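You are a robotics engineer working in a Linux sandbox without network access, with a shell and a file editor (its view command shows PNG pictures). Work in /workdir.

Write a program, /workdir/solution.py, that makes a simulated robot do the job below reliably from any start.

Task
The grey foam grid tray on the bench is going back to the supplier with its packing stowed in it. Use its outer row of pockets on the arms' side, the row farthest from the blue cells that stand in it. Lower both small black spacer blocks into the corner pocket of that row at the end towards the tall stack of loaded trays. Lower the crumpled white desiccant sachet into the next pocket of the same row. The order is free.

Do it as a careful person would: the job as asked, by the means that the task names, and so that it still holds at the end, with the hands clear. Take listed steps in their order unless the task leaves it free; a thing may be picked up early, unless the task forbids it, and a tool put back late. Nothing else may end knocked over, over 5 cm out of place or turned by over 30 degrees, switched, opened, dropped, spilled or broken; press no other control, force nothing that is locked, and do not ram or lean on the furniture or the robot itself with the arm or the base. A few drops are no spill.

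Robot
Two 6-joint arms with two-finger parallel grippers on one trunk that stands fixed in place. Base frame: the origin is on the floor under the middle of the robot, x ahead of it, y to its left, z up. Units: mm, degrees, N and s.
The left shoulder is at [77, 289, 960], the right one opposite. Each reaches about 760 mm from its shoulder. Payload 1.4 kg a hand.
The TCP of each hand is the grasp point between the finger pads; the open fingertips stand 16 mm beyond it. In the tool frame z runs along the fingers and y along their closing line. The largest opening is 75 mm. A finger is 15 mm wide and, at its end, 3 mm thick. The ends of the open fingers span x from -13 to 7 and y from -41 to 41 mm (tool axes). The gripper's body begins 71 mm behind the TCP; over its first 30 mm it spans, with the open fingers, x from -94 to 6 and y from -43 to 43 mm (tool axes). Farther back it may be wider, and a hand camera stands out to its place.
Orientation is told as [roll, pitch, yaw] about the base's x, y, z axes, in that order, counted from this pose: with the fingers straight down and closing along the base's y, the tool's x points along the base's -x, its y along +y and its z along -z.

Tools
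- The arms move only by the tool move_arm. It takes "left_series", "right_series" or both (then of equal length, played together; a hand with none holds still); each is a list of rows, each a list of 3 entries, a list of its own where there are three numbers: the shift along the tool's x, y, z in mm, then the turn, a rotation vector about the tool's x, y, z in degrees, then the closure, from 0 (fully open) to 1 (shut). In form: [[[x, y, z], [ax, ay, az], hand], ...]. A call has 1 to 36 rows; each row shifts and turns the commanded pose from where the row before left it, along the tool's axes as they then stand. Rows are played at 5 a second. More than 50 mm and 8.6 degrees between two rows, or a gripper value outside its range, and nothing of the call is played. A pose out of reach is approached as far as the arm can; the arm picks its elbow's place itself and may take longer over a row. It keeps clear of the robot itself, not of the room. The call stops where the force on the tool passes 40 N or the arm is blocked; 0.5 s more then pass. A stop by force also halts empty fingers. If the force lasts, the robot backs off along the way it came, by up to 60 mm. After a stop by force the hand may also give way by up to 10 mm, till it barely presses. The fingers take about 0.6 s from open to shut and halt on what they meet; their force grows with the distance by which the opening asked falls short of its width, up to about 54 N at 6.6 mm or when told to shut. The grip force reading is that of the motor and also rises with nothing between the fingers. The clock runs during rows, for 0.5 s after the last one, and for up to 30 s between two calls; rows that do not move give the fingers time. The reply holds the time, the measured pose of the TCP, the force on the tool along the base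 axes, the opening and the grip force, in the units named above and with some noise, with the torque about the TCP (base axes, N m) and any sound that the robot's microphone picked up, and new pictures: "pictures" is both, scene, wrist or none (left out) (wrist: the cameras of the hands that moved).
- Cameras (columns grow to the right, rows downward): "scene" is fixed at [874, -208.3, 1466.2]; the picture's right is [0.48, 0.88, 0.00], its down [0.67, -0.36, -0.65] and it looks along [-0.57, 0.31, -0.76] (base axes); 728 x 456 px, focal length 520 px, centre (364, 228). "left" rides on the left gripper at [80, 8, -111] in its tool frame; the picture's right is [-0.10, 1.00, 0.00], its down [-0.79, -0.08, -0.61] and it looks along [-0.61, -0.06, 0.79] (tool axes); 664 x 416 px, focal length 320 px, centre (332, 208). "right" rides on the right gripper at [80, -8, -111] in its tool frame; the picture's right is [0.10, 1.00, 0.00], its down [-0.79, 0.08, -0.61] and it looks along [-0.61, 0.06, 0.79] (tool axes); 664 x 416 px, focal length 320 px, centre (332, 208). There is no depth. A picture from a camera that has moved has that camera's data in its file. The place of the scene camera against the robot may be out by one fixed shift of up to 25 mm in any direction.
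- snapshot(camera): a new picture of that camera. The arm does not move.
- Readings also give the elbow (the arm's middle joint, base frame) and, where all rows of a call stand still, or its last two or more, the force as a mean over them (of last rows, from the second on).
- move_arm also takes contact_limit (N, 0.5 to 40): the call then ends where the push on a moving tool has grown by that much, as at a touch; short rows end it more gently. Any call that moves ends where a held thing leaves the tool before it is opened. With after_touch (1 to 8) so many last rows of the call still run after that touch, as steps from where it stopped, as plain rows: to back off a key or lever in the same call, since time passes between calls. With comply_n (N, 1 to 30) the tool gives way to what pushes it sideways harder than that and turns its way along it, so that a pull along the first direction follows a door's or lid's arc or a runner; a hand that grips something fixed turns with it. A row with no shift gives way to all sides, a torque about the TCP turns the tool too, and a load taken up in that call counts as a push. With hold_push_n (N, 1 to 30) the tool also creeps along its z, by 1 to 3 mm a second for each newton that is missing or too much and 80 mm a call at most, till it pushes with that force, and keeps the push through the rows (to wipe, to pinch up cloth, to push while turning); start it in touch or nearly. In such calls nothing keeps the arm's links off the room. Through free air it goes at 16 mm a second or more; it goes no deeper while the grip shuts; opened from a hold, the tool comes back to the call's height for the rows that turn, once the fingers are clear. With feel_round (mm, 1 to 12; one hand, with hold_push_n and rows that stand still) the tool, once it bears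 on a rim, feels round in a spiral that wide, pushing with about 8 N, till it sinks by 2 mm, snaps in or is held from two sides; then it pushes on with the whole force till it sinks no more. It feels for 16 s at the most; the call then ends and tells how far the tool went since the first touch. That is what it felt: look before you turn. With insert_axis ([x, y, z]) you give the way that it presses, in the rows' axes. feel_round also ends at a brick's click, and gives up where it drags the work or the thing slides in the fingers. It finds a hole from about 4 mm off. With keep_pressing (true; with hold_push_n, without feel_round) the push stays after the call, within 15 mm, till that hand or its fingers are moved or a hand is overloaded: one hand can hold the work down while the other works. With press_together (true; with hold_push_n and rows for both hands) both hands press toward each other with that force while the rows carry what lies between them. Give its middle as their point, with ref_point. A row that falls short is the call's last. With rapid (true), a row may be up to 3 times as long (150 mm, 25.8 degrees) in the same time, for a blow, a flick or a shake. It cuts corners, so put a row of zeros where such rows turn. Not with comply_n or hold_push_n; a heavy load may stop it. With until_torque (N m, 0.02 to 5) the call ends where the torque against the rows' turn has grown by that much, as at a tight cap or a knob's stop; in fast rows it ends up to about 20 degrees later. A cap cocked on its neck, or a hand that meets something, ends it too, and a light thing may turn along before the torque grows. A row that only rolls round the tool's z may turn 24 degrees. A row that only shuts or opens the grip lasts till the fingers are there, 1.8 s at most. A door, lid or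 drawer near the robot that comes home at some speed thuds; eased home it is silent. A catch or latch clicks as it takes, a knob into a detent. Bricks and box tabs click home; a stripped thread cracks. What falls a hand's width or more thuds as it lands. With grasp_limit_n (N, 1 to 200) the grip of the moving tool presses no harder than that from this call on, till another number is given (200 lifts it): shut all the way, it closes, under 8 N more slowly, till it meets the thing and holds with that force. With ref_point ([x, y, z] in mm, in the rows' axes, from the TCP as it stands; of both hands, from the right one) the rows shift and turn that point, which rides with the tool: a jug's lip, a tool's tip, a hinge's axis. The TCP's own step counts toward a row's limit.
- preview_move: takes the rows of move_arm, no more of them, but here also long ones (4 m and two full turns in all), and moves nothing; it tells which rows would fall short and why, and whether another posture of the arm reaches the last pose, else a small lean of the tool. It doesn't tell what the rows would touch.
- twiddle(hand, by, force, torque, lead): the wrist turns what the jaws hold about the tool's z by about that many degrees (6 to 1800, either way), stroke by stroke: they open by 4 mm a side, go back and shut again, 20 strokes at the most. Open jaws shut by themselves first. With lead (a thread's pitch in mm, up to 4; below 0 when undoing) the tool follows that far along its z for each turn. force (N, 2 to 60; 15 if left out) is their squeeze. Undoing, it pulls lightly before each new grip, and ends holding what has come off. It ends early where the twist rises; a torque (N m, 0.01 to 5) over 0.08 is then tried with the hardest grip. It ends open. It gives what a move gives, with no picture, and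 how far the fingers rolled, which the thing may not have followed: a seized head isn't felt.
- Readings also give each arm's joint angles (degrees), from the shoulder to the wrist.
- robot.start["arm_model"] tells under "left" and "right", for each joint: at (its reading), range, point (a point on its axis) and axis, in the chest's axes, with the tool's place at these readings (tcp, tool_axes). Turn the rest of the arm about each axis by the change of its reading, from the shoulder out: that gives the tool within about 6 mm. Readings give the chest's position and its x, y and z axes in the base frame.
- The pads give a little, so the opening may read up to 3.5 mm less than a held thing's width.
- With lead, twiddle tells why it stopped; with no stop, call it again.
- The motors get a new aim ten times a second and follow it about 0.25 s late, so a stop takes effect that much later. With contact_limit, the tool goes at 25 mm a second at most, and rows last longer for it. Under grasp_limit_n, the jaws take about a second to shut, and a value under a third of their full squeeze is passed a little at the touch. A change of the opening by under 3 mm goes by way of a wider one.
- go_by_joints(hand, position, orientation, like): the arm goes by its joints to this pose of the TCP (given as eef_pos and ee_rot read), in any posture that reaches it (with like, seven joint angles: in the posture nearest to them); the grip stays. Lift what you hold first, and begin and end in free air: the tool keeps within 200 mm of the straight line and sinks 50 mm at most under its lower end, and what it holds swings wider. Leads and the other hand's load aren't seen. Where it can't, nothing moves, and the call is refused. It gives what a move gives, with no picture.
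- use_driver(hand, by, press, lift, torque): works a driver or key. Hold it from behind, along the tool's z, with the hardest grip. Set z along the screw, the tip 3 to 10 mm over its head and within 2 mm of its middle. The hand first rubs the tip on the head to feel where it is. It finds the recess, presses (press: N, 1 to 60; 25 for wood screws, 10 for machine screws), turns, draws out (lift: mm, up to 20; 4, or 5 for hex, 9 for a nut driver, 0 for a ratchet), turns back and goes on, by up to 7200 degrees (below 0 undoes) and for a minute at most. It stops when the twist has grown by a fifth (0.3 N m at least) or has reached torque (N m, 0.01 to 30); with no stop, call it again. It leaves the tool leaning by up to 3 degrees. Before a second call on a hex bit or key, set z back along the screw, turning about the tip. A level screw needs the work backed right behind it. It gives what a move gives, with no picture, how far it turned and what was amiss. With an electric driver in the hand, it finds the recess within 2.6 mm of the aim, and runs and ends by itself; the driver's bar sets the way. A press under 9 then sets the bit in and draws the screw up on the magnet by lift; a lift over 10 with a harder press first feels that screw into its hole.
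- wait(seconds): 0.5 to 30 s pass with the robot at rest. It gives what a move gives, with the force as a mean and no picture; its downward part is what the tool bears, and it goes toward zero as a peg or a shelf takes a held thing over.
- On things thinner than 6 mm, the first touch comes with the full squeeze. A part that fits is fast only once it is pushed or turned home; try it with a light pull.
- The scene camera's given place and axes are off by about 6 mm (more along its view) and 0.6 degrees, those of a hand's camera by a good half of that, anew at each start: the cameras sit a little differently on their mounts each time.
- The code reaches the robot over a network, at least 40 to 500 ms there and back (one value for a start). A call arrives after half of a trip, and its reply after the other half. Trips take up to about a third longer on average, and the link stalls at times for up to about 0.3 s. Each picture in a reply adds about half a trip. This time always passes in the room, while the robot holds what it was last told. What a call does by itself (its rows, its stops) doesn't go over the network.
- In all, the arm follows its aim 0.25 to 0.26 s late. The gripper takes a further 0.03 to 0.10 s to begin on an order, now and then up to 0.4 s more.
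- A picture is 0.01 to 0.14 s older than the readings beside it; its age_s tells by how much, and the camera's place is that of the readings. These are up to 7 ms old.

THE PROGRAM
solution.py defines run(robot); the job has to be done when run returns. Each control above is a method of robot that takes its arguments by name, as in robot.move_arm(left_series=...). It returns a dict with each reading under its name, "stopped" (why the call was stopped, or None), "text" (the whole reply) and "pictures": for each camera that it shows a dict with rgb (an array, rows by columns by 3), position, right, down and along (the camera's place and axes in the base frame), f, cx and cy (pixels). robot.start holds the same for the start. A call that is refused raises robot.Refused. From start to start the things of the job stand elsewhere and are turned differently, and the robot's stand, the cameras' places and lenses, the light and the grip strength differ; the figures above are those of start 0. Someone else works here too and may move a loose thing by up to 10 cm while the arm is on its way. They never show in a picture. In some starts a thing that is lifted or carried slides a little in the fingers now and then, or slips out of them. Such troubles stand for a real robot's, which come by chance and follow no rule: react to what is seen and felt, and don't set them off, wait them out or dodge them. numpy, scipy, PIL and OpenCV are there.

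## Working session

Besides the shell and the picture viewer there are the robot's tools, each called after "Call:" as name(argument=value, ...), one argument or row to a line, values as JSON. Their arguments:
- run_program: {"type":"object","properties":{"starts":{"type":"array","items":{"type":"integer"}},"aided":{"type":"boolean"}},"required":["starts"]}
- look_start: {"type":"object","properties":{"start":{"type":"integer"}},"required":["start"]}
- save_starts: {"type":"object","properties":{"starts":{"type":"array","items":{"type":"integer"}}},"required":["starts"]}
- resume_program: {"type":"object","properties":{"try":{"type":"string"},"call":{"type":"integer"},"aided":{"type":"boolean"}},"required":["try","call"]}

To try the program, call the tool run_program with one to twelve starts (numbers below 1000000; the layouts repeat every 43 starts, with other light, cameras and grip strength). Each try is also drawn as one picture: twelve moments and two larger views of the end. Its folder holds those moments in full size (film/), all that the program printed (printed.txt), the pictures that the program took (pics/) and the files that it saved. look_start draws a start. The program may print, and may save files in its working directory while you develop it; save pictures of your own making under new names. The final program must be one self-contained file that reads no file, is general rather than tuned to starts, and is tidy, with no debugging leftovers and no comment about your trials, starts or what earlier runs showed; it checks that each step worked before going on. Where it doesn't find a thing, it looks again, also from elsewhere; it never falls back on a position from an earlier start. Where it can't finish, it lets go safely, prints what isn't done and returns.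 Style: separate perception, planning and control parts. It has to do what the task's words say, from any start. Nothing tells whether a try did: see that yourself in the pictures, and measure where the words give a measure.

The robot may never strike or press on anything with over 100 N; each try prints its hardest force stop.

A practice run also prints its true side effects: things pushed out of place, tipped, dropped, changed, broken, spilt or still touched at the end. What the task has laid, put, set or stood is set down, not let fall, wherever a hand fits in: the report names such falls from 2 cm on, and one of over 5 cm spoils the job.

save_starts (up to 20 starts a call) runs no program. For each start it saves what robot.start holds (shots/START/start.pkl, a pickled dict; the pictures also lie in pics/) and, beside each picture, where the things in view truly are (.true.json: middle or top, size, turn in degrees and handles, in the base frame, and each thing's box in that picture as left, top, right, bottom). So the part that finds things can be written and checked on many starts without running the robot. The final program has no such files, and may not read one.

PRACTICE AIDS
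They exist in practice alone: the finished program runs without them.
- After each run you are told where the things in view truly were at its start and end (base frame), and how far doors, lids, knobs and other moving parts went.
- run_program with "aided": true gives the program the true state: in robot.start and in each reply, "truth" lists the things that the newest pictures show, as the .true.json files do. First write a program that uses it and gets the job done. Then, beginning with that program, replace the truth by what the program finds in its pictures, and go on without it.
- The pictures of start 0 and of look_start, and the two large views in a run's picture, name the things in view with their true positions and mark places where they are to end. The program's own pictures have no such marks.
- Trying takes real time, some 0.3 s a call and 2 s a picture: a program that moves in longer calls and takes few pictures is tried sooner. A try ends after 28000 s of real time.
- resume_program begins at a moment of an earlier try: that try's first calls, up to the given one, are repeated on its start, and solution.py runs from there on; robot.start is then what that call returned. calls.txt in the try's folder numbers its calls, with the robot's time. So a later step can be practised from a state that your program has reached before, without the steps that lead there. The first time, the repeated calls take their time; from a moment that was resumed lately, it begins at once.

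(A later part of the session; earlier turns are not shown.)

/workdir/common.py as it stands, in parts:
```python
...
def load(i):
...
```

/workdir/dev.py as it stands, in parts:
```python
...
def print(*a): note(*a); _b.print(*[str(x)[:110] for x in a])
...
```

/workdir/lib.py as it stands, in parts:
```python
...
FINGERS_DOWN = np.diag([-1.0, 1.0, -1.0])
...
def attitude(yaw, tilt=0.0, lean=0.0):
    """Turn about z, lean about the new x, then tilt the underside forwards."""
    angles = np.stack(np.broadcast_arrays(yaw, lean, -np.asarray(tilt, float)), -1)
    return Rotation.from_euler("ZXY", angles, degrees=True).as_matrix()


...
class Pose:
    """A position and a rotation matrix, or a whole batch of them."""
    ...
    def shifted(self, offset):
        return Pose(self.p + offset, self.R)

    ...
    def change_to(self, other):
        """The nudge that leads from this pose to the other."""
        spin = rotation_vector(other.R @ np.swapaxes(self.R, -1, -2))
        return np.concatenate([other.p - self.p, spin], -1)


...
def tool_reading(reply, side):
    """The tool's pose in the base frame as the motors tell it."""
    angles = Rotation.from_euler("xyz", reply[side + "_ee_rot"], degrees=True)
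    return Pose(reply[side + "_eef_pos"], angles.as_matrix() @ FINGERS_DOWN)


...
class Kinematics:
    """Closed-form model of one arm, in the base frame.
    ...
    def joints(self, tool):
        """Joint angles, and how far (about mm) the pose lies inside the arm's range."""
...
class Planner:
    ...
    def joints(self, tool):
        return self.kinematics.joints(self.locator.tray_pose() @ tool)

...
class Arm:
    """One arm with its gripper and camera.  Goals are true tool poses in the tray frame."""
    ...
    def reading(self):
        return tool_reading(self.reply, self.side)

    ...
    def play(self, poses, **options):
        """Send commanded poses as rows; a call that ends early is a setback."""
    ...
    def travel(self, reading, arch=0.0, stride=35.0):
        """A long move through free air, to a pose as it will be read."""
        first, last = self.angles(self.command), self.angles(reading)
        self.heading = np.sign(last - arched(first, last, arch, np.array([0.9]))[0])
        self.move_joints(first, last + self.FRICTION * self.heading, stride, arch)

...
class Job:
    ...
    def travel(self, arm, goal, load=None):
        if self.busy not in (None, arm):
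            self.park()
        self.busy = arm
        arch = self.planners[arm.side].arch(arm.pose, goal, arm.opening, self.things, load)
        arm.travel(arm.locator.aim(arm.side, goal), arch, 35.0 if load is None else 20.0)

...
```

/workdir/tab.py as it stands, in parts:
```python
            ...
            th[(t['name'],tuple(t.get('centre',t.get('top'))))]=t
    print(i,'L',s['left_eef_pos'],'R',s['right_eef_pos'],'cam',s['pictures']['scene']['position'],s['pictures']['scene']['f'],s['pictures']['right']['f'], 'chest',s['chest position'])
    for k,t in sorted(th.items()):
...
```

```bash
cd /workdir; cut -c1-210 runs/014_start20/log.txt | sed -n '60,135p'; echo ==========; cut -c1-210 runs/014_start11/log.txt | sed -n '35,200p' | grep -v "fix \|look "
```

```text
   refind spacer [ -45.6 -134.4  -84.6] yaw 10 up 1.0 half [17.5 13.5] q 0.82 moved [-3.1 -2.  -1.4]
   close spacer [ -45.6 -134.4  -84.6] yaw 10 up 1.0 half [17.5 13.5] q 0.82 moved [-3.1 -2.  -1.4]
   slide r  to [ -89.7 -147.2  -42.3] miss [ 0.5 -0.1  1.2  0.1 -0.4 -0.1] lag [-1.8 -0.2  2.3] F [-1.7 -1.2  2.4] op 52.6 t 117.8
   fix r False [0. 0. 0. 0. 0. 0.]
   look 10 right
   close NONE spacer [ -45.6 -134.4  -84.6] yaw 10 up 1.0 half [17.5 13.5] q 0.82 moved None
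Setback: the spacer block is not where it was
   slide r  to [-163.  -168.6   45. ] miss [-1.9 -0.2 -0.5 -0.1  0.3  0.1] lag [ 0.6  1.6 -1.9] F [ 2.4  0.9 -0.9] op 52.6 t 127.1
   travel r to [ -75.5 -137.3   93.9] arch (0,) miss [ 0.2 -0.4 -1. ] op 74.8 t 130.5
   fix r True [ 2.5  1.   2.6  0.  -0.  -0.2]
   look 11 right
   refind NONE spacer [ -42.6 -132.4  -83.2] yaw 11 up 1.0 half [17.5 13.5] q 0.83 moved None
   travel r to [-147.4 -139.8  192.6] arch (0,) miss [-0.6  1.  -0.2] op 74.8 t 133.4
   fix r True [-0.4  0.2 -0.4 -0.   0.1 -0. ]
   look 12 right
   refind NONE spacer [ -42.6 -132.4  -83.2] yaw 11 up 1.0 half [17.5 13.5] q 0.83 moved None
   travel r to [-108.9 -136.8  153. ] arch (0,) miss [-1.2  1.4 -1.7] op 74.8 t 135.9
   fix r True [-0.1  2.   0.5 -0.   0.   0.2]
   look 13 right
   found ['spacer [ -99.9 -129.   -84.3] yaw 14 up 1.0 half [17.5 13.5] q 0.66'] 1.5s
   travel r to [-119.4 -132.6   95.2] arch (0,) miss [-2.   1.  -0.8] op 74.8 t 140.0
   fix r True [ 1.4  0.1  0.3  0.  -0.1  0. ]
   look 14 right
   refind spacer [-100.9 -129.2  -83.4] yaw 14 up 1.0 half [17.5 13.5] q 0.86 moved [-1.  -0.2  0.9]
PLAN ('right', 'spacer [-100.9 -129.2  -83.4] yaw 14 up 1.0 half [17.5 13.5] q 0.00', 5.1, -54.0) [-15.   9.  39.  -0.   7.   8.  -2.   4.  38.   1.  -1.  -8.   3.   8.] 1.3s
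   travel r to [-210.7 -172.   126.4] arch (0,) miss [-0.   0.3  1.4] op 74.8 t 144.9
   fix r True [-1.4 -0.7 -2.  -0.1 -0.2  0. ]
   look 15 right
   slide r  to [-210.7 -172.2   45. ] miss [-1.8 -0.1 -3.1  0.   0.5 -0.3] lag [2.9 0.1 0.1] F [ 3.  -0.6 -0.4] op 52.1 t 152.4
   fix r False [0. 0. 0. 0. 0. 0.]
   look 16 right
   refind spacer [-105.4 -130.7  -85.1] yaw 14 up 1.0 half [17.5 13.5] q 0.77 moved [-4.5 -1.5 -1.7]
   close spacer [-105.4 -130.7  -85.1] yaw 14 up 1.0 half [17.5 13.5] q 0.77 moved [-4.5 -1.5 -1.7]
   slide r  to [-146.8 -146.2  -42.1] miss [-0.5 -0.2  0.2  0.1 -0.2  0.1] lag [-2.9 -1.1  0.4] F [-3.3 -0.6  2.9] op 52.1 t 164.9
   fix r False [0. 0. 0. 0. 0. 0.]
   look 17 right
   close spacer [-106.2 -131.1  -87.4] yaw 14 up 1.0 half [17.5 13.5] q 0.91 moved [-0.8 -0.4 -2.3]
   slide r  to [-138.5 -143.   -55.7] miss [ 1.7  0.2  0.   0.1 -0.2 -0.3] lag [ 0.5 -1.   1. ] F [-0.7 -1.   1.1] op 52.1 t 168.7
   slide r  to [-120.2 -135.7  -78.4] miss [-1.2  0.3  0.6  0.   0.1 -0.1] lag [-2.6 -0.2  1.5] F [-1.6 -0.8  2.4] op 52.1 t 172.3
   shut 35.8 30.3
   slide r  to [-124.7 -152.2   48.7] miss [-0.8 -0.2  0.4  0.  -0.  -0. ] lag [ -6.9  -0.3 -10.4] F [ 0.5  2.  -4.8] op 35.8 t 182.3
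   place [ 38.4   0.3 -36.4] [0.  6.8 0.5]
   travel r to [14.4 -0.6 56. ] arch (0,) miss [-2.2 -0.8 -6.3] op 35.6 t 185.9
   fix r True [ 2.1  0.5 -1.4 -0.   0.  -0. ]
   look 18 right
   in hand [ 1.4 -0.2 -5.6 -0.2 -8.2 -1. ] q 0.84
   place [ 37.2   5.  -33.4] [10.1  6.7 -8.5]
   slide r  to [11.8  5.3 56.6] miss [-0.2  0.8 -0.1 -0.1 -0.1 -0.3] lag [-1.9  1.3 -0.8] F [-10.8  -6.8  -1.7] op 35.6 t 188.7
   slide r MET to [ 28.8   5.3 -25.4] miss [ 4.9  4.1  5.4  0.8 -1.6  0.1] lag [ 8.7  9.2 16.8] F [1.8 1.7 2.5] op 35.0 t 200.0
      STOP right hand out of reach, approached as far as the arm can F [-1.4, -1.1, 0.3] op 42.0 at [ 32.6   8.2 -19.9]
Setback: right hand out of reach, approached as far as the arm can
   slide r  to [11.8  5.3 56.6] miss [-28.2 -13.9 -39.   -3.5   6.5   0.2] lag [ -6.1  -9.9 -17.4] F [1.4 1.  0. ] op 42.0 t 209.4
   travel r to [-195.1 -146.   170.9] arch (0,) miss [ -8.8  -9.8 -20.2] op 75.0 t 212.8
   fix r True [-0.3  1.1  0.2 -0.1 -0.   0.1]
   look 19 right
   found ['spacer [-192.2 -107.3  -84.6] yaw -90 up 1.0 half [17.5 13.5] q 0.71'] 1.6s
   travel r to [-205.6 -119.9   44.2] arch (0,) miss [ -6.2  -9.3 -20.1] op 75.0 t 217.3
   fix r False [0. 0. 0. 0. 0. 0.]
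   look 20 right
   refind NONE spacer [-192.2 -107.3  -84.6] yaw -90 up 1.0 half [17.5 13.5] q 0.71 moved None
   travel r to [-178.6 -207.7  183.5] arch (0,) miss [ -9.6  -8.5 -20.6] op 75.0 t 220.6
   fix r True [-0.5  0.5  0.4  0.1 -0.  -0. ]
   look 21 right
   found ['spacer [ 38.    4.7 -40.4] yaw -4 up 1.0 half [17.5 13.5] q 0.74'] 1.5s
   travel r to [-37.4 -18.8  74.6] arch (0,) miss [ -7.7  -8.1 -17. ] op 75.0 t 225.8
   fix r True [ 1.5 -1.1  0.7 -0.2 -0.  -0.1]
   look 22 right
   refind spacer [ 38.    6.2 -40.5] yaw -4 up 1.0 half [17.5 13.5] q 0.84 moved [-0.1  1.5 -0.1]
PLAN ('right', 'spacer [ 123.4 -134.1  -84.4] yaw -27 up 1.0 half [17.5 13.5] q 0.00', 17.8, -54.0) [ -2.  11.  32.  12.  14.   3.   6.   4. -43.   3.  -1.  -8.   5.  -2.] 1.0s
   travel r to [  46.3 -156.9  103.7] arch (0,) miss [ -8.4  -9.6 -21.2] op 75.0 t 229.9
   fix r True [ 0.1  1.7 -0.8  0.1  0.2 -0. ]
   look 23 right
   slide r  to [  55.1 -147.5   45. ] miss [-1.3 -0.4 -3.5  0.2  0.4  0. ] lag [ -5.4  -7.7 -13.5] F [4.9 2.  0.3] op 46.8 t 235.7
   fix r True [ 0.7  0.3  1.4  0.  -0.  -0. ]
   look 24 right
   refind spacer [ 122.2 -133.8  -84.3] yaw -27 up 1.0 half [17.5 13.5] q 0.96 moved [-1.1  0.4  0.1]
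==========
   shut 21.6 16.1
   slide r  to [129.2 -51.5  84.8] miss [ 1.6 -2.2  7.6  0.2 -1.1 -0.6] lag [ 0.5 -3.1  1.6] F [-5.1 -2.3  1.8] op 16.1 t 60.6
   place [ -5.1 123.9   0.9] [2.7 8.5 6.5]
   travel r to [-36.  120.1 101.5] arch (10,) miss [-1.8 -0.7 -0.7] op 15.9 t 65.6
   in hand [0. 0. 0. 0. 0. 0.] q 0.00
   place [ -5.1 123.9   0.9] [2.7 8.5 6.5]
   slide r  to [-34.2 120.8  96.2] miss [ 0.1  0.7  0.8 -0.1 -0.2  0.1] lag [-0.7 -0.7  5.3] F [-3.7 -3.   0.4] op 15.9 t 67.8
   slide r  to [-26.7 120.8  14.2] miss [ 1.4  1.1  8.3  0.7 -0.6 -0.2] lag [ 0.2  3.4 10.6] F [-10.  -10.9   5.4] op 15.9 t 77.4
   open 57.0 57.3
   slide r  to [-34.2 120.8  96.2] miss [-0.1  1.7  3.4  0.5 -0.5  0.1] lag [ 0.7 -0.6 -7.2] F [ 7.6 10.7 -1.5] op 57.3 t 86.9
   travel r to [-330.6 -408.3  228.4] arch (0,) miss [-0.9  1.6  0.4] op 57.3 t 92.8
   travel l to [-85.2 124.2 150.3] arch (0,) miss [-2.   1.2 -1.1] op 75.0 t 96.0
   refind desicc [ -1.6 130.6  -6.5] yaw 0 up 0.9 half [25.  47.5] q 0.69 moved [2.  5.5 0. ]
PLAN ('left', 'spacer [-171.1 -137.6  -83.2] yaw 21 up 1.0 half [17.5 13.5] q 0.00', 4.4, -54.0) [-2. 13. 30. -3. -2. 10. -1. -0. 38.  0.  0.  8. -0. 11.] 1.8s
   travel l to [-243.8 -156.8  124.9] arch (0,) miss [-3.6 -1.  -0.2] op 75.0 t 101.7
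   slide l  to [-240.2 -155.8   45. ] miss [ 0.9 -1.2  3.  -0.5 -0.5 -0.1] lag [-3.6 -0.6  3.2] F [-2.8  3.8  0.2] op 57.0 t 109.0
   refind spacer [-172.  -138.4  -83.9] yaw 21 up 1.0 half [17.5 13.5] q 1.00 moved [-0.8 -0.8 -0.8]
   close spacer [-172.  -138.4  -83.9] yaw 21 up 1.0 half [17.5 13.5] q 1.00 moved [-0.8 -0.8 -0.8]
   slide l  to [-196.5 -144.6  -32.4] miss [-0.2  0.7  0.2  0.1  0.2  0.2] lag [-0.8 -1.9  5. ] F [-2.5  2.4 -0.3] op 57.0 t 120.9
   close NONE spacer [-172.  -138.4  -83.9] yaw 21 up 1.0 half [17.5 13.5] q 1.00 moved None
Setback: the spacer block is not where it was
   slide l  to [-240.2 -155.8   45. ] miss [-0.6  0.4  1.1  0.  -0.2 -0.1] lag [-0.5  0.6 -5.8] F [ 4.2 -6.1 -0.1] op 57.0 t 128.4
   travel l to [-237.8 -140.    81.9] arch (0,) miss [-1.1 -0.3  0.8] op 75.0 t 131.3
   refind NONE spacer [-171.1 -137.6  -83.2] yaw 21 up 1.0 half [17.5 13.5] q 1.00 moved None
   travel l to [-298.9 -113.9  175.8] arch (0,) miss [ 0.2 -0.2 -1.2] op 75.0 t 134.1
   refind NONE spacer [-171.1 -137.6  -83.2] yaw 21 up 1.0 half [17.5 13.5] q 1.00 moved None
   travel l to [-256.6 -122.6  141.4] arch (0,) miss [-1.7  1.3 -1.4] op 75.0 t 136.6
   found ['spacer [-192.9  -52.4  -84.8] yaw 35 up 1.0 half [17.5 13.5] q 0.85'] 1.0s
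   travel l to [-205.6  -54.3   58. ] arch (0,) miss [-2.6  1.1 -1.5] op 75.0 t 140.7
   refind spacer [-193.6  -49.8  -85.3] yaw 38 up 1.0 half [17.5 13.5] q 0.69 moved [-0.7  2.5 -0.4]
PLAN ('left', 'spacer [-193.6  -49.8  -85.3] yaw 38 up 1.0 half [17.5 13.5] q 0.00', 4.2, -54.0) [-3. 14. 31. -2. -1. 11.  4.  4. 37. -0. -1.  7.  0. 11.] 1.9s
   travel l to [-246.7  -81.4  124.6] arch (0,) miss [-1.6  2.4 -0.5] op 75.0 t 146.7
   slide l  to [-245.1  -83.8   45. ] miss [-0.8  1.6 -4.5  0.6  0.3 -0.1] lag [1.2 0.1 1. ] F [ 0.7 -2.4  0.5] op 59.1 t 154.0
   refind spacer [-197.1  -53.5  -84.3] yaw 37 up 1.0 half [17.5 13.5] q 0.85 moved [-3.5 -3.7  1. ]
   close spacer [-197.1  -53.5  -84.3] yaw 37 up 1.0 half [17.5 13.5] q 0.85 moved [-3.5 -3.7  1. ]
   slide l  to [-216.8  -66.4  -30.3] miss [-0.5 -0.9 -0.8  0.1 -0.2  0. ] lag [ 0.9 -4.5  6. ] F [-0.1  0.1  1.8] op 59.1 t 164.0
   close spacer [-197.5  -52.9  -84.7] yaw 37 up 1.0 half [17.5 13.5] q 0.96 moved [-0.4  0.6 -0.4]
   slide l  to [-211.6  -62.1  -44.1] miss [ 0.3 -0.8 -1.4 -0.4  0.2 -0.2] lag [-1.4 -0.1  2.4] F [-3.3  2.2  1.1] op 59.1 t 167.8
   slide l  to [-200.4  -54.7  -70.9] miss [ 0.7  0.2 -1.1 -0.1  0.   0.1] lag [-0.1 -4.3  3.4] F [ 1.3 -0.7  0.5] op 59.1 t 173.0
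   shut 34.5 28.0
      STOP stopped in row 5 (left hand): the held thing left the tool; the commanded pose is now the measured one F [-3.6, 4.6, 0.6] op 3.9 at [-205.   -51.9  -40.8]
Setback: stopped in row 5 (left hand): the held thing left the tool; the commanded pose is now the measured one
   slide l  to [-209.3  -58.2   56.2] miss [ 1.  -1.1  1.  -0.2 -0.1 -0. ] lag [ 3.   1.5 -4.8] F [ 3.6 -4.9 -0.7] op 0.0 t 185.9
   travel l to [-273.2  -53.4  149.4] arch (0,) miss [-0.5 -0.5 -0.1] op 75.0 t 189.8
   found ['spacer [-197.5  -47.4  -84.1] yaw 37 up 1.0 half [17.5 13.5] q 0.90'] 1.0s
   travel l to [-208.4  -49.    60.2] arch (0,) miss [-0.7  1.4  0. ] op 75.0 t 193.6
   refind spacer [-197.4  -45.6  -85.2] yaw 39 up 1.0 half [17.5 13.5] q 0.79 moved [ 0.2  1.7 -1.1]
PLAN ('right', 'spacer [-197.4  -45.6  -85.2] yaw 39 up 1.0 half [17.5 13.5] q 0.00', 0.2, 0.0) [ -2.  11.  31.  -0.  -0.  11.   1.  -1. -67.  -0.   0.   0.  -0.  -0.] 3.1s
   travel l to [-327.3  285.3  231. ] arch (0,) miss [1.  0.5 2.3] op 75.0 t 201.2
   travel r to [-253.2  -92.1  117.7] arch (0,) miss [ 0.2 -1.9 -7.3] op 75.0 t 204.9
   slide r  to [-253.5  -90.2   45. ] miss [-0.1 -0.2 -0.8 -0.1  0.2  0.2] lag [1.7 0.8 1.4] F [-1.4  0.2  1.9] op 57.0 t 213.3
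   refind spacer [-200.2  -49.5  -83.5] yaw 37 up 1.0 half [17.5 13.5] q 0.93 moved [-2.8 -3.9  1.6]
   close spacer [-200.2  -49.5  -83.5] yaw 37 up 1.0 half [17.5 13.5] q 0.93 moved [-2.8 -3.9  1.6]
   slide r  to [-219.4  -64.8  -33.6] miss [ 0.7 -0.3  0.1 -0.4  0.1  0. ] lag [-2.2 -1.7 -2. ] F [-3.5 -2.5  1.4] op 57.0 t 223.4
   close spacer [-200.2  -49.1  -82. ] yaw 37 up 1.0 half [17.5 13.5] q 0.97 moved [0.  0.4 1.6]
   slide r  to [-213.4  -59.6  -44.9] miss [ 0.  -0.8 -0.9 -0.1 -0.  -0.2] lag [ 2.   0.3 -0.1] F [-3.8 -2.6  2.3] op 57.0 t 227.3
   slide r  to [-201.5  -50.2  -70.8] miss [-0.1 -0.2  1.  -0.2  0.1 -0.3] lag [-1.5 -2.4 -0.7] F [-1.7 -2.2  1.9] op 57.0 t 230.9
   shut 34.5 27.7
   slide r  to [-200.4  -49.5   56. ] miss [ 0.2  0.2 -0.3  0.4 -0.  -0.4] lag [ -1.5  -5.6 -16.1] F [ 0.9  0.1 -3.4] op 34.5 t 241.3
   place [-68.1 -65.   13.5] [ 0. -0.  0.]
   travel r to [-72.6 -68.6  49.9] arch (0,) miss [-2.9 -3.7 -8.7] op 34.5 t 244.5
   in hand [ 3.7  0.2  1.1 -0.   0.2  0.3] q 1.00
   place [-70.  -65.   13.5] [-0. -0.  0.]
   slide r  to [-69.1 -65.1  55.6] miss [-0.9 -1.9 -7.1 -0.3  0.5 -0.1] lag [ -5.6  -4.  -11.4] F [-7.1 -5.6 -2. ] op 34.5 t 246.7
   slide r  to [-69.1 -65.1  27.6] miss [ 2.7  0.2  2.3  0.2 -0.6 -0.1] lag [ 3.2 -1.1  4.5] F [8.1 6.6 3.6] op 34.5 t 251.7
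   open 42.0 41.6
   slide r  to [-69.1 -65.1  55.6] miss [ 0.4  0.5  4.6  0.1 -0.5  0. ] lag [ -0.5  -3.5 -11.1] F [-0.2 -0.6 -2. ] op 41.6 t 257.0
   travel r to [-130.6  -83.4  138.3] arch (0,) miss [ 0.  -2.7 -6.7] op 74.5 t 259.3
   refind spacer [-64.8 -66.9  15.2] yaw -1 up 1.0 half [17.5 13.5] q 0.98 moved [ 2.4 -2.2  1.7]
PLAN ('left', 'spacer [-64.8 -66.9  15.2] yaw -1 up 1.0 half [17.5 13.5] q 0.00', 3.8, -54.0) [-15.  10.  45.  -0.   0.  14.   1.   1.  38.   0.   1.  -8.  -0.  10.] 1.7s
   travel r to [-328.1 -410.2  225.4] arch (0,) miss [ 1.3  1.2 -1.6] op 74.5 t 265.3
   travel l to [-148.2  -62.1  172.3] arch (0,) miss [-0.4  2.5  0.2] op 75.0 t 269.2
   slide l  to [-147.6  -64.5   92.1] miss [ 0.1  0.1 -0.8  0.1 -0.2  0.1] lag [ 0.4 -0.8  6.8] F [ 1.  -1.4  1.8] op 63.0 t 276.8
   refind spacer [-68.9 -67.7  16.9] yaw -1 up 1.0 half [17.5 13.5] q 1.00 moved [-4.1 -0.8  1.6]
   close spacer [-68.9 -67.7  16.9] yaw -1 up 1.0 half [17.5 13.5] q 1.00 moved [-4.1 -0.8  1.6]
   slide l  to [-116.4  -66.3   58.4] miss [-0.1  0.9  0.1 -0.  -0.1 -0.1] lag [-2.9  1.6  2.7] F [-4.4  3.8  0.9] op 63.0 t 282.9
   close spacer [-70.5 -67.3  16.4] yaw -0 up 1.0 half [17.5 13.5] q 1.00 moved [-1.7  0.4 -0.5]
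   slide l  to [-107.4  -66.2   47.3] miss [-1.  -0.6 -0.1 -0.  -0.  -0.2] lag [-3.9  0.9  2.7] F [-3.7  3.1  0.6] op 63.0 t 285.3
   slide l  to [-86.2 -66.9  26.2] miss [ 1.1 -0.8  0.7 -0.1 -0.1  0.1] lag [-2.3 -0.3  3.6] F [-4.3  2.3  0.9] op 63.0 t 290.5
   shut 34.7 29.3
   slide l  to [-87.  -66.8  53. ] miss [-0.3 -0.8 -0.2 -0.1  0.4  0.2] lag [ -7.2   2.1 -17.6] F [ 1.  -0.9 -2.1] op 34.7 t 297.1
   place [ 37.6  -0.5 -35.7] [-0.   8.1 -0.7]
      STOP stopped in row 9 (left hand): the held thing left the tool; the commanded pose is now the measured one F [4.3, -3.2, 1.4] op 3.7 at [11.5 -1.6 65.7]
Setback: stopped in row 9 (left hand): the held thing left the tool; the commanded pose is now the measured one
   travel l to [-113.2   21.9  165.4] arch (0,) miss [ 0.7  1.1 -1.6] op 74.8 t 303.3
   found ['spacer [-25.9  -0.7 -35.6] yaw -14 up 1.0 half [13.5 17.5] q 0.75'] 1.2s
   travel l to [-85.4  -2.3  94.5] arch (0,) miss [-0.6  1.4 -2. ] op 74.8 t 307.2
   refind spacer [-26.1   0.  -35.8] yaw -13 up 1.0 half [13.5 17.5] q 0.99 moved [-0.2  0.7 -0.2]
PLAN ('right', 'spacer [  37.2 -145.3  -83.7] yaw -7 up 1.0 half [17.5 13.5] q 0.00', 1.5, 0.0) [ -2.   8.  39.   4.   5.   8.   3.   3. -46.   0.  -0.   2.   0.   1.] 1.3s
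   travel l to [-327.8  286.4  230.3] arch (0,) miss [0.1 1.1 2.2] op 74.8 t 312.9
   travel r to [ -49.6 -153.3  116.1] arch (0,) miss [ 4.4 -3.6 -8.9] op 74.5 t 316.7
   slide r  to [ -54.1 -149.7   45. ] miss [-0.3  0.2 -0.7  0.1  0.2  0.1] lag [ 7.4 -5.6  2. ] F [ 1.  -0.7  2. ] op 52.7 t 323.3
   refind spacer [  35.9 -144.3  -84.7] yaw -7 up 1.0 half [17.5 13.5] q 1.00 moved [-1.3  1.  -0.9]
   close spacer [  35.9 -144.3  -84.7] yaw -7 up 1.0 half [17.5 13.5] q 1.00 moved [-1.3  1.  -0.9]
   slide r  to [   7.3 -146.   -40.3] miss [ 0.7  0.1 -0.7 -0.3 -0.1 -0.1] lag [ 4.5 -2.7 -1.1] F [-7.1 -2.9  2.3] op 52.7 t 335.2
   close spacer [  38.2 -145.2  -85.6] yaw -7 up 1.0 half [17.5 13.5] q 1.00 moved [ 2.4 -0.9 -1. ]
   slide r  to [  18.6 -146.5  -53.3] miss [ 0.3 -0.6  0.5 -0.3  0.1  0.1] lag [ 6.3 -2.7  0.2] F [-13.1  -4.4   2.3] op 52.7 t 337.6
   slide r  to [  36.5 -145.7  -77.4] miss [ 0.9 -0.4 -0.6  0.3  0.3  0.1] lag [ 7.3 -3.6  1.3] F [-5.2 -1.3  1.4] op 52.7 t 341.3
   shut 35.2 28.1
   slide r  to [  27.9 -154.2   49.5] miss [-1.7 -1.9 -0.2 -0.4  0.3 -0.3] lag [ -1.   -5.3 -23.8] F [-2.  -1.2 -3.1] op 34.5 t 354.1
   place [-36.8 -65.   14.3] [ 0.  -1.3  0. ]
   travel r to [-36.8 -71.7  42.7] arch (0,) miss [  1.7  -6.8 -13.7] op 34.5 t 356.7
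   in hand [ 3.2 -0.1  0.9 -0.1 -1.4 -0.3] q 0.95
   place [-49.7 -65.   13.5] [-0.  0.  0.]
   slide r  to [-49.2 -64.9  52.5] miss [ 0.3 -0.2 -4.5 -0.3 -0.2 -0.2] lag [  4.4  -8.2 -22.4] F [ 3.5  1.1 -2.6] op 34.5 t 359.1
   slide r MET to [-49.2 -64.9  24.5] miss [ 2.3  1.5 21.6  0.3 -0.8 -0.1] lag [  4.7  -7.9 -13.5] F [ 5.9  4.  -0.2] op 34.5 t 360.7
   slide r  to [-49.2 -64.9  52.5] miss [-0.3  0.9 -0.6  0.1  0.2  0. ] lag [  1.7  -7.1 -21.4] F [ 0.3  1.1 -2.3] op 34.5 t 363.6
   in hand [ 0.1 -0.  -0.1 -0.   0.   0. ] q 0.99
```

```bash
cd /workdir; ls runs/014_start20; grep -n -i "reach" runs/014_start20/calls.txt | cut -c1-900 | head; python - <<'E'
from lib import *
import pickle
np.set_printoptions(suppress=True,precision=1,linewidth=200)
M=pickle.load(open('runs/014_start20/log.pkl','rb'))['moves']
for m in M:
    if 196<m['t']<213: print(m['t'],'cmd',m['path'][-1],'read',m['read'],m['F'],m['op'])
print()
M=pickle.load(open('runs/011_start7/log.pkl','rb'))['moves']
for m in M:
    if 100<m['t']<150: print(m['t'],len(m['path']),'before',m['before'][0],'cmd',m['path'][-1],'read',m['read'],m['F'],m['op'])
E
sed -n '135,160p' runs/014_start20/log.txt | cut -c1-200; sed -n 90,94p runs/014_start20/calls.txt | cut -c1-400
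```

```text
calls.txt
film
film.png
log.pkl
log.txt
pics
printed.txt
solution.py
196.3 cmd [26.  69.4 26.5 56.6 -4.1 36.5] read [26.1 68.9 26.5 57.3 -4.2 36.8] [-3.3, -1.1, 1.2] 35.0
198.3 cmd [25.7 72.8 23.1 56.2 -4.1 36.3] read [26.  72.6 22.1 56.9 -4.2 36.7] [-0.3, 1.1, 0.2] 35.0
200.0 cmd [25.5 72.6 25.4 56.2 -4.  36.1] read [26.  71.6 24.5 55.1 -4.2 36.5] [1.8, 1.7, 2.5] 35.0
202.1 cmd [25.5 72.6 25.4 56.2 -4.  36.1] read [26.  71.4 24.8 55.3 -4.4 36.5] [-1.4, -1.1, 0.3] 42.0
204.0 cmd [26.5 66.4 25.9 58.8 -4.4 37.1] read [26.  63.1 38.2 49.7 -4.2 36.5] [5.9, 4.1, -1.1] 42.0
206.1 cmd [26.9 69.6 13.  71.1 -4.6 37.6] read [26.2 62.7 31.7 59.3 -4.2 37. ] [-2.1, -1.7, -1.1] 42.0
207.9 cmd [27.4 69.6 13.  78.2 -5.4 37.8] read [26.5 62.4 31.4 66.6 -4.5 37. ] [-5.0, -2.4, -1.9] 42.0
209.4 cmd [27.5 70.  13.  78.1 -5.3 38.1] read [26.7 62.6 31.5 66.3 -4.6 37. ] [1.4, 1.0, 0.0] 42.0
212.8 cmd [20.7 13.7 71.  83.5 -1.4 20.2] read [19.8 11.1 79.3 77.3 -1.2 19.3] [3.2, 1.5, -0.7] 75.0

101.7 5 before [-68.5  55.   46.5  71.7  30.7 -74.9] cmd [-70.7  52.1  43.   78.1  31.5 -77.2] read [-70.   53.4  44.1  77.3  30.8 -76. ] [0.2, 1.8, -2.9] 57.0
102.9 3 before [-70.7  52.1  43.   78.1  31.5 -77.2] cmd [-71.   52.2  42.4  78.5  31.8 -77.9] read [-70.2  53.5  42.9  77.9  30.8 -76.7] [-0.4, 2.5, -0.8] 57.0
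105.9 3 before [-71.   52.2  42.4  78.5  31.8 -77.9] cmd [-69.1  54.2  43.9  76.5  30.4 -74.9] read [-69.1  54.3  43.7  76.5  30.5 -74.7] [-2.5, 8.8, 0.1] 75.0
107.7 3 before [-69.1  54.2  43.9  76.5  30.4 -74.9] cmd [-69.9  51.9  43.9  77.4  31.3 -76.2] read [-69.3  53.9  43.9  77.4  30.4 -75.3] [0.3, 2.9, -1.3] 56.0
108.9 3 before [-69.9  51.9  43.9  77.4  31.3 -76.2] cmd [-70.2  51.4  43.7  76.4  31.7 -76.4] read [-69.7  53.3  43.8  76.4  30.8 -75.7] [-0.4, -1.8, -1.8] 56.0
110.7 6 before [-70.2  51.4  43.7  76.4  31.7 -76.4] cmd [-68.7  53.9  45.2  73.1  31.6 -74.7] read [-68.8  54.2  44.7  73.5  31.  -74.8] [-0.1, -0.2, 1.5] 56.0
112.5 6 before [-68.7  53.9  45.2  73.1  31.6 -74.7] cmd [-67.4  55.5  46.9  69.7  30.6 -73. ] read [-67.5  55.7  45.9  70.7  30.5 -73. ] [-0.7, -0.6, 1.5] 56.0
113.7 6 before [-67.4  55.5  46.9  69.7  30.6 -73. ] cmd [-66.2  57.1  48.   66.3  30.4 -71.7] read [-67.5  55.7  46.   70.6  30.5 -72.9] [-0.1, -0.2, 1.5] 56.0
115.3 5 before [-67.5  55.7  46.   70.6  30.5 -72.9] cmd [-69.9  52.   43.1  77.4  31.3 -76. ] read [-69.3  53.4  44.3  76.3  30.5 -75.1] [0.3, 0.0, -1.6] 56.0
116.5 3 before [-69.9  52.   43.1  77.4  31.3 -76. ] cmd [-70.1  52.   42.6  77.9  31.6 -76.5] read [-69.5  53.5  42.4  78.   30.8 -75.8] [3.4, -5.8, 0.1] 56.0
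120.4 3 before [-70.1  52.   42.6  77.9  31.6 -76.5] cmd [-69.8  53.9  44.4  76.8  30.3 -75.9] read [-69.5  53.6  44.3  76.7  30.4 -75.9] [0.7, -0.8, 1.0] 75.0
122.3 3 before [-69.8  53.9  44.4  76.8  30.3 -75.9] cmd [-70.7  53.2  44.6  76.6  30.4 -75.9] read [-70.3  53.9  44.6  76.6  30.1 -75.7] [0.3, 2.7, -0.3] 57.0
123.5 3 before [-70.7  53.2  44.6  76.6  30.4 -75.9] cmd [-70.6  50.9  44.6  76.5  31.3 -76.1] read [-70.3  52.5  45.   76.4  30.5 -75.7] [1.4, -2.6, -1.1] 57.0
125.1 5 before [-70.6  50.9  44.6  76.5  31.3 -76.1] cmd [-69.2  53.3  45.7  73.7  31.2 -74.9] read [-69.4  53.3  45.5  74.1  30.6 -75.2] [-0.1, 2.4, 1.2] 57.0
126.9 6 before [-69.2  53.3  45.7  73.7  31.2 -74.9] cmd [-68.1  54.7  47.3  70.4  30.3 -73.2] read [-68.2  54.7  47.2  70.2  30.4 -73.4] [-0.4, 0.0, 1.7] 57.0
128.1 5 before [-68.1  54.7  47.3  70.4  30.3 -73.2] cmd [-67.1  56.   47.6  68.6  30.  -72.1] read [-68.2  54.6  47.5  70.1  30.4 -73.4] [-1.4, -0.5, 1.1] 57.0
129.7 5 before [-68.2  54.6  47.5  70.1  30.4 -73.4] cmd [-70.4  51.5  43.9  77.   30.6 -76.3] read [-69.8  53.3  44.8  76.5  30.2 -75.3] [0.0, 0.5, -1.7] 57.0
130.9 3 before [-70.4  51.5  43.9  77.   30.6 -76.3] cmd [-70.8  51.2  43.6  77.1  31.4 -76.9] read [-70.1  53.   43.6  77.3  30.4 -76.1] [0.3, 2.0, -1.5] 57.0
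133.7 3 before [-70.8  51.2  43.6  77.1  31.4 -76.9] cmd [-68.9  54.1  43.9  76.2  30.1 -74.7] read [-68.7  53.9  44.   76.1  30.  -74.5] [-0.2, -1.2, 2.1] 75.0
135.6 3 before [-68.9  54.1  43.9  76.2  30.1 -74.7] cmd [-70.1  53.5  43.7  77.6  30.4 -76.5] read [-69.3  54.3  43.9  77.6  30.  -75.8] [-0.7, 5.7, 0.0] 56.0
136.8 3 before [-70.1  53.5  43.7  77.6  30.4 -76.5] cmd [-70.3  51.1  43.5  76.4  31.2 -76.6] read [-69.7  53.   43.3  76.8  30.1 -76.1] [0.6, 0.0, -1.3] 56.0
138.4 5 before [-70.3  51.1  43.5  76.4  31.2 -76.6] cmd [-69.   53.4  44.9  73.7  31.1 -75.1] read [-68.9  53.6  44.4  74.2  30.2 -75.1] [-0.4, 1.1, 2.1] 56.0
140.2 6 before [-69.   53.4  44.9  73.7  31.1 -75.1] cmd [-67.9  54.8  46.3  70.8  30.2 -73.8] read [-67.9  55.2  45.8  71.3  30.1 -74. ] [-0.6, -1.6, 0.9] 56.0
141.6 5 before [-67.9  54.8  46.3  70.8  30.2 -73.8] cmd [-66.8  55.9  47.1  68.3  29.9 -72.6] read [-67.3  56.   45.8  70.3  30.2 -73.3] [-1.3, 1.5, 1.6] 56.0
143.0 4 before [-67.3  56.   45.8  70.3  30.2 -73.3] cmd [-68.7  53.1  44.4  74.   30.2 -75. ] read [-68.3  54.7  45.1  73.1  30.1 -74.3] [1.0, -1.2, -2.1] 56.0
144.4 4 before [-68.7  53.1  44.4  74.   30.2 -75. ] cmd [-69.9  51.7  43.1  77.9  30.4 -76.6] read [-69.5  53.2  44.   77.2  30.1 -75.7] [0.6, 0.6, -1.5] 56.0
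145.6 3 before [-69.9  51.7  43.1  77.9  30.4 -76.6] cmd [-70.   51.7  42.9  77.7  30.6 -76.8] read [-69.4  53.1  43.3  77.5  30.1 -76.1] [0.6, 1.6, -2.3] 56.0
148.4 3 before [-70.   51.7  42.9  77.7  30.6 -76.8] cmd [-70.4  54.2  43.8  77.2  31.8 -77.3] read [-69.8  54.   43.8  77.   31.  -76.4] [-0.7, 6.6, 1.6] 75.0
   refind spacer [ 122.2 -133.8  -84.3] yaw -27 up 1.0 half [17.5 13.5] q 0.96 moved [-1.1  0.4  0.1]
   close spacer [ 122.2 -133.8  -84.3] yaw -27 up 1.0 half [17.5 13.5] q 0.96 moved [-1.1  0.4  0.1]
   slide r  to [  97.9 -139.4  -34.5] miss [ 0.9  1.3  2.4  0.3 -0.7  0. ] lag [ -5.4  -8.  -11.4] F [ 2.4 -0.5  0.6] op 46.8 t 246.1
   fix r False [0. 0. 0. 0. 0. 0.]
   look 25 right
   close spacer [ 121.2 -132.   -84.9] yaw -27 up 1.0 half [17.5 13.5] q 0.97 moved [-1.   1.8 -0.6]
   slide r  to [ 104.1 -136.4  -48.1] miss [-2.1  0.1 -1.4  0.1  0.3  0.2] lag [ -4.6  -7.5 -11.8] F [-9.6 -1.9  1.1] op 46.8 t 248.4
   slide r  to [ 118.6 -133.9  -74.3] miss [-0.8 -0.8  1.5 -0.1 -0.2 -0.1] lag [ -3.6  -6.7 -10.6] F [-9.6 -2.4  2.5] op 46.8 t 252.1
   shut 36.4 30.5
Setback: the hand is held up
Setback: the hand is held up
Setback: the hand is held up
Setback: the hand is held up
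Setback: the hand is held up
Setback: the hand is held up
Setback: the hand is held up
Setback: the hand is held up
Setback: the hand is held up
Setback: the hand is held up
Setback: the hand is held up
Setback: the hand is held up
Setback: the hand is held up
Giving up: the hand is held up
Not stowed: 1 of 2 spacer block
cpu 19 looks 26
90 172.3 s move_arm
91 175.0 s move_arm
92 176.8 s move_arm
93 178.6 s move_arm
94 180.5 s move_arm
```

```bash
cd /workdir; cat > x4.py <<'E'

def run(robot):
    arm = Arm(robot, "right"); left = Arm(robot, "left")
    def show(tag): _b.print(tag, arm.reading.p, arm.command.change_to(arm.reading), arm.reply['time'], arm.reply['stopped'])
    arm.travel(Pose([480, -250, 1000.0], attitude(0.0, 10.0) @ FINGERS_DOWN)); show('a')
    try: arm.play([arm.command.shifted([25.0 * k, 0, 0]) for k in range(1, 9)])
    except Setback as e: _b.print(e); _b.print(arm.reply['text'][:400])
    show('b')
    r = arm.reply
    arm.reply = robot.go_by_joints(hand="right", position=r["right_eef_pos"], orientation=r["right_ee_rot"], like=r["right_joint angles"])
    _b.print(arm.reply['text'][:600]); show('c')
    arm.travel(Pose([480, -250, 1000.0], attitude(0.0, 10.0) @ FINGERS_DOWN)); show('d')
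    r = arm.reply
    arm.reply = robot.go_by_joints(hand="right", position=list(np.add(r["right_eef_pos"], [0, 0, 20])), orientation=r["right_ee_rot"], like=r["right_joint angles"])
    arm.command = Pose(np.add(r["right_eef_pos"], [0, 0, 20]), tool_reading(r, "right").R); show('e')
    arm.play([arm.command] * 2); show('f')
    for k in range(3):
        arm.travel(Pose([380, -150, 1000.0], attitude(0.0, 10.0) @ FINGERS_DOWN)); show('g')
        arm.travel(Pose([480, -250, 1000.0], attitude(0.0, 10.0) @ FINGERS_DOWN)); show('h')
        r = arm.reply
        arm.reply = robot.go_by_joints(hand="right", position=r["right_eef_pos"], orientation=r["right_ee_rot"], like=r["right_joint angles"])
        arm.command = tool_reading(r, "right"); show('i')
E
cat lib.py dev.py x4.py > solution.py
```

```text
(no output)
```

Call:
run_program(
  starts=[0],
  aided=true,
)

```text
start 0: the program ran to its end; ended at 21 s after 15 calls; force stops 0; side effects: none; picture: runs/015_start0/film.png
truly, at the start (base frame, mm): spacer block middle [437.0, -132.0, 713.0], turned -174.0 degrees; front row eighth pocket top [483.0, 35.0, 744.0], turned -90.0 degrees; spacer block middle [543.0, -148.0, 713.0], turned -160.0 degrees; desiccant sachet middle [642.0, -31.0, 827.0], turned -90.0 degrees; front row seventh pocket top [483.0, 160.0, 744.0], turned -90.0 degrees
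truly, at the end (base frame, mm): spacer block middle [437.0, -132.0, 713.0], turned -174.0 degrees; front row eighth pocket top [483.0, 35.0, 744.0], turned -90.0 degrees; spacer block middle [543.0, -148.0, 713.0], turned -160.0 degrees; desiccant sachet middle [642.0, -31.0, 827.0], turned -90.0 degrees; front row seventh pocket top [483.0, 160.0, 744.0], turned -90.0 degrees
a [ 489.5 -249.3 1001.3] [ 3.9  2.1  5.   0.5 -1.7  0.1] 2.4 None
right hand out of reach, approached as far as the arm can
time: 3.2
left_eef_pos: [314.6, 112.6, 992.5]
left_ee_rot: [0.3, -0.2, -0.2]
left_ft_force: [0.3, -0.3, 0.0]
left_moment: [-0.02, 0.0, -0.01]
left_opening: 75.0
left_gripper_force: 0.1
left_joint angles: [32.3, 17.9, 0.0, 80.9, 81.2, 90.4, 32.1]
left_elbow: [145.0, 246.2, 1211.0]
right_eef_pos: [532.0, -246.6, 1003.8]
right_ee_rot: [1.0, -18.9, -0.2]
right_ft_force: [-13.9, -1.0, -10.3]
right_mome
b [ 532.  -246.6 1003.8] [0. 0. 0. 0. 0. 0.] 3.2 None
time: 4.0
left_eef_pos: [314.7, 112.7, 992.5]
left_ee_rot: [0.3, -0.2, -0.2]
left_ft_force: [-0.6, 0.0, -0.4]
left_moment: [0.01, -0.01, 0.0]
left_opening: 75.0
left_gripper_force: 0.0
left_joint angles: [32.3, 17.9, 0.0, 80.9, 81.2, 90.4, 32.1]
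left_elbow: [145.0, 246.2, 1211.0]
right_eef_pos: [533.7, -246.3, 1002.5]
right_ee_rot: [1.0, -19.1, -0.2]
right_ft_force: [-7.6, 0.0, -4.1]
right_moment: [0.02, -0.11, 0.02]
right_opening: 75.0
right_gripper_force: 0.1
right_joint angles: [6.3, 45.0, 0.0, 36.1, 79.8, 91.1, 6.1]
right_elbow: [264.9, -277.3, 1146.8]
chest position: [0.1, -0.1, 959.9]
ch
c [ 533.7 -246.3 1002.5] [ 1.7  0.3 -1.3 -0.  -0.2  0. ] 4.0 None
d [ 489.  -248.6 1002.7] [ 6.4  0.6 -1.   0.2 -1.  -0.1] 5.4 None
e [ 508.1 -246.8 1026.6] [19.1  1.8  3.9  0.8 -6.2 -0.1] 6.2 None
f [ 508.2 -246.9 1026.6] [19.2  1.7  3.9  0.8 -6.2 -0.1] 7.2 None
g [ 378.7 -149.8  998.9] [-0.7  0.1 -3.8  0.3  0.1  0.4] 9.2 None
h [ 481.  -251.4  996.7] [-4.4 -1.5  0.4 -0.1 -0.9  0. ] 11.2 None
i [ 481.5 -250.5  996.8] [ 0.5  0.9  0.1  0.  -0.2 -0. ] 12.0 None
g [ 377.4 -148.9  997.8] [-2.   1.  -4.9  0.3  0.7  0.3] 14.0 None
h [ 485.7 -249.2  998.6] [ 0.3  0.7  2.3 -0.2 -1.  -0.1] 15.9 None
i [ 486.6 -248.7  996.9] [ 0.9  0.5 -1.7 -0.1 -0.   0.1] 16.7 None
g [ 380.4 -149.9  998.8] [ 1.  -0.  -3.9  0.1  0.7  0.3] 18.7 None
h [ 496.  -247.5  999.8] [10.6  2.4  3.5  0.  -2.5 -0.1] 20.7 None
i [ 497.  -246.8  999.5] [ 1.   0.7 -0.3 -0.  -0.2 -0. ] 21.4 None
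```

```bash
cd /workdir; python - <<'E'
from lib import *
import pickle
np.set_printoptions(suppress=True,precision=1,linewidth=200)
K=Kinematics('right'); print(K.joints(Pose([480, -250, 1000.0], attitude(0.0, 10.0) @ FINGERS_DOWN)))
s=pickle.load(open('shots/0/start.pkl','rb')); print([ (j['at'],j['range']) for j in s['arm_model']['right']['joints']] if 'joints' in s['arm_model']['right'] else s['arm_model']['right'])
import glob
R=[]
for f in glob.glob('runs/01[014]*/log.pkl'):
    for m in pickle.load(open(f,'rb'))['moves']: R.append(np.r_[m['path'][-1],m['read']])
R=np.array(R); print(R.min(0),R.max(0))
for r in R[np.argsort(-R[:,3])[:12]]: print(r[:6],r[6:]-r[:6])
E
```

```text
(array([ 6.6, 38.4, 33.7, 97.9, -1.1,  6.5]), np.float64(-0.8984056927833421))
{'at': [30.78, 15.03, 0.0, 84.46, 79.79, 89.53, 30.76], 'range': [[-148.0, 173.0], [-88.0, 118.0], [0.0, 0.0], [2.0, 175.0], [-88.0, 88.0], [2.0, 178.0], [-118.0, 118.0]], 'point': [[60.0, -300.0, -40.9], [77.2, -289.7, 0.0], [77.2, -289.7, 0.0], [136.0, -254.7, 255.0], [352.1, -126.0, 273.7], [386.8, -105.3, 200.2], [353.1, -125.1, 164.4]], 'axis': [[0.0, 0.0, 1.0], [-0.5117, 0.8591, 0.0], [0.0, 0.0, 0.0], [-0.5117, 0.8591, 0.0], [-0.5117, 0.8591, 0.0], [-0.8591, -0.5117, -0.0125], [0.0066, 0.0134, -0.9999]], 'slides': [False, False, False, False, False, False, False], 'tcp': [310.0, -123.3, 33.2], 'tool_axes': [[-1.0, -0.0004, -0.0066], [-0.0004, 0.9999, 0.0134], [0.0066, 0.0134, -0.9999]]}
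[-71.1 -18.   13.  -40.3 -48.4 -95.1 -70.6 -17.6   8.6 -39.4 -47.8 -95. ] [ 56.8  88.9 137.3  93.8  39.1  73.7  56.6  88.6 136.6  93.8  38.7  73.5]
[22.  31.1 47.8 93.8 -2.8 24.8] [-0.  -0.6  0.6  0.   0.2 -0.3]
[-36.9  41.1  31.   93.   13.9 -35.9] [ 0.3  1.5 -0.3 -0.1 -0.4  0.4]
[16.8 26.9 52.2 93.  -1.6 15.8] [ 0.2 -0.6  0.7 -0.5 -0.2  0.1]
[15.  38.7 40.1 92.9 -1.7 17.9] [-0.2  1.1 -0.9 -0.1  0.3 -0.4]
[14.7 38.7 40.1 92.8 -1.7 17.8] [ 0.1  0.6  0.4 -0.6  0.3 -0.5]
[14.8 38.5 40.3 92.8 -1.3 18. ] [ 0.4  1.5 -1.4  0.4 -0.3 -0.1]
[12.2 -9.4 86.8 92.7 -2.3 12.1] [ 0.2  0.1  0.  -0.5  0.  -0. ]
[-12.2  -9.4  86.8  92.7   2.3 -12.1] [ 0.2  0.5 -0.4 -0.3 -0.7  0.4]
[12.2 -9.4 86.8 92.7 -2.3 12.1] [-0.   0.8 -1.1  0.2  0.3 -0.3]
[12.2 -9.4 86.8 92.7 -2.3 12.1] [-0.4  0.6 -0.7 -0.3  0.5 -0.4]
[-12.2  -9.4  86.8  92.7   2.3 -12.1] [ 0.7  0.3 -0.1 -0.4 -0.5  0.8]
[12.2 -9.4 86.8 92.7 -2.3 12.1] [-0.1  1.5 -1.6  0.1  0.7 -0.5]
```

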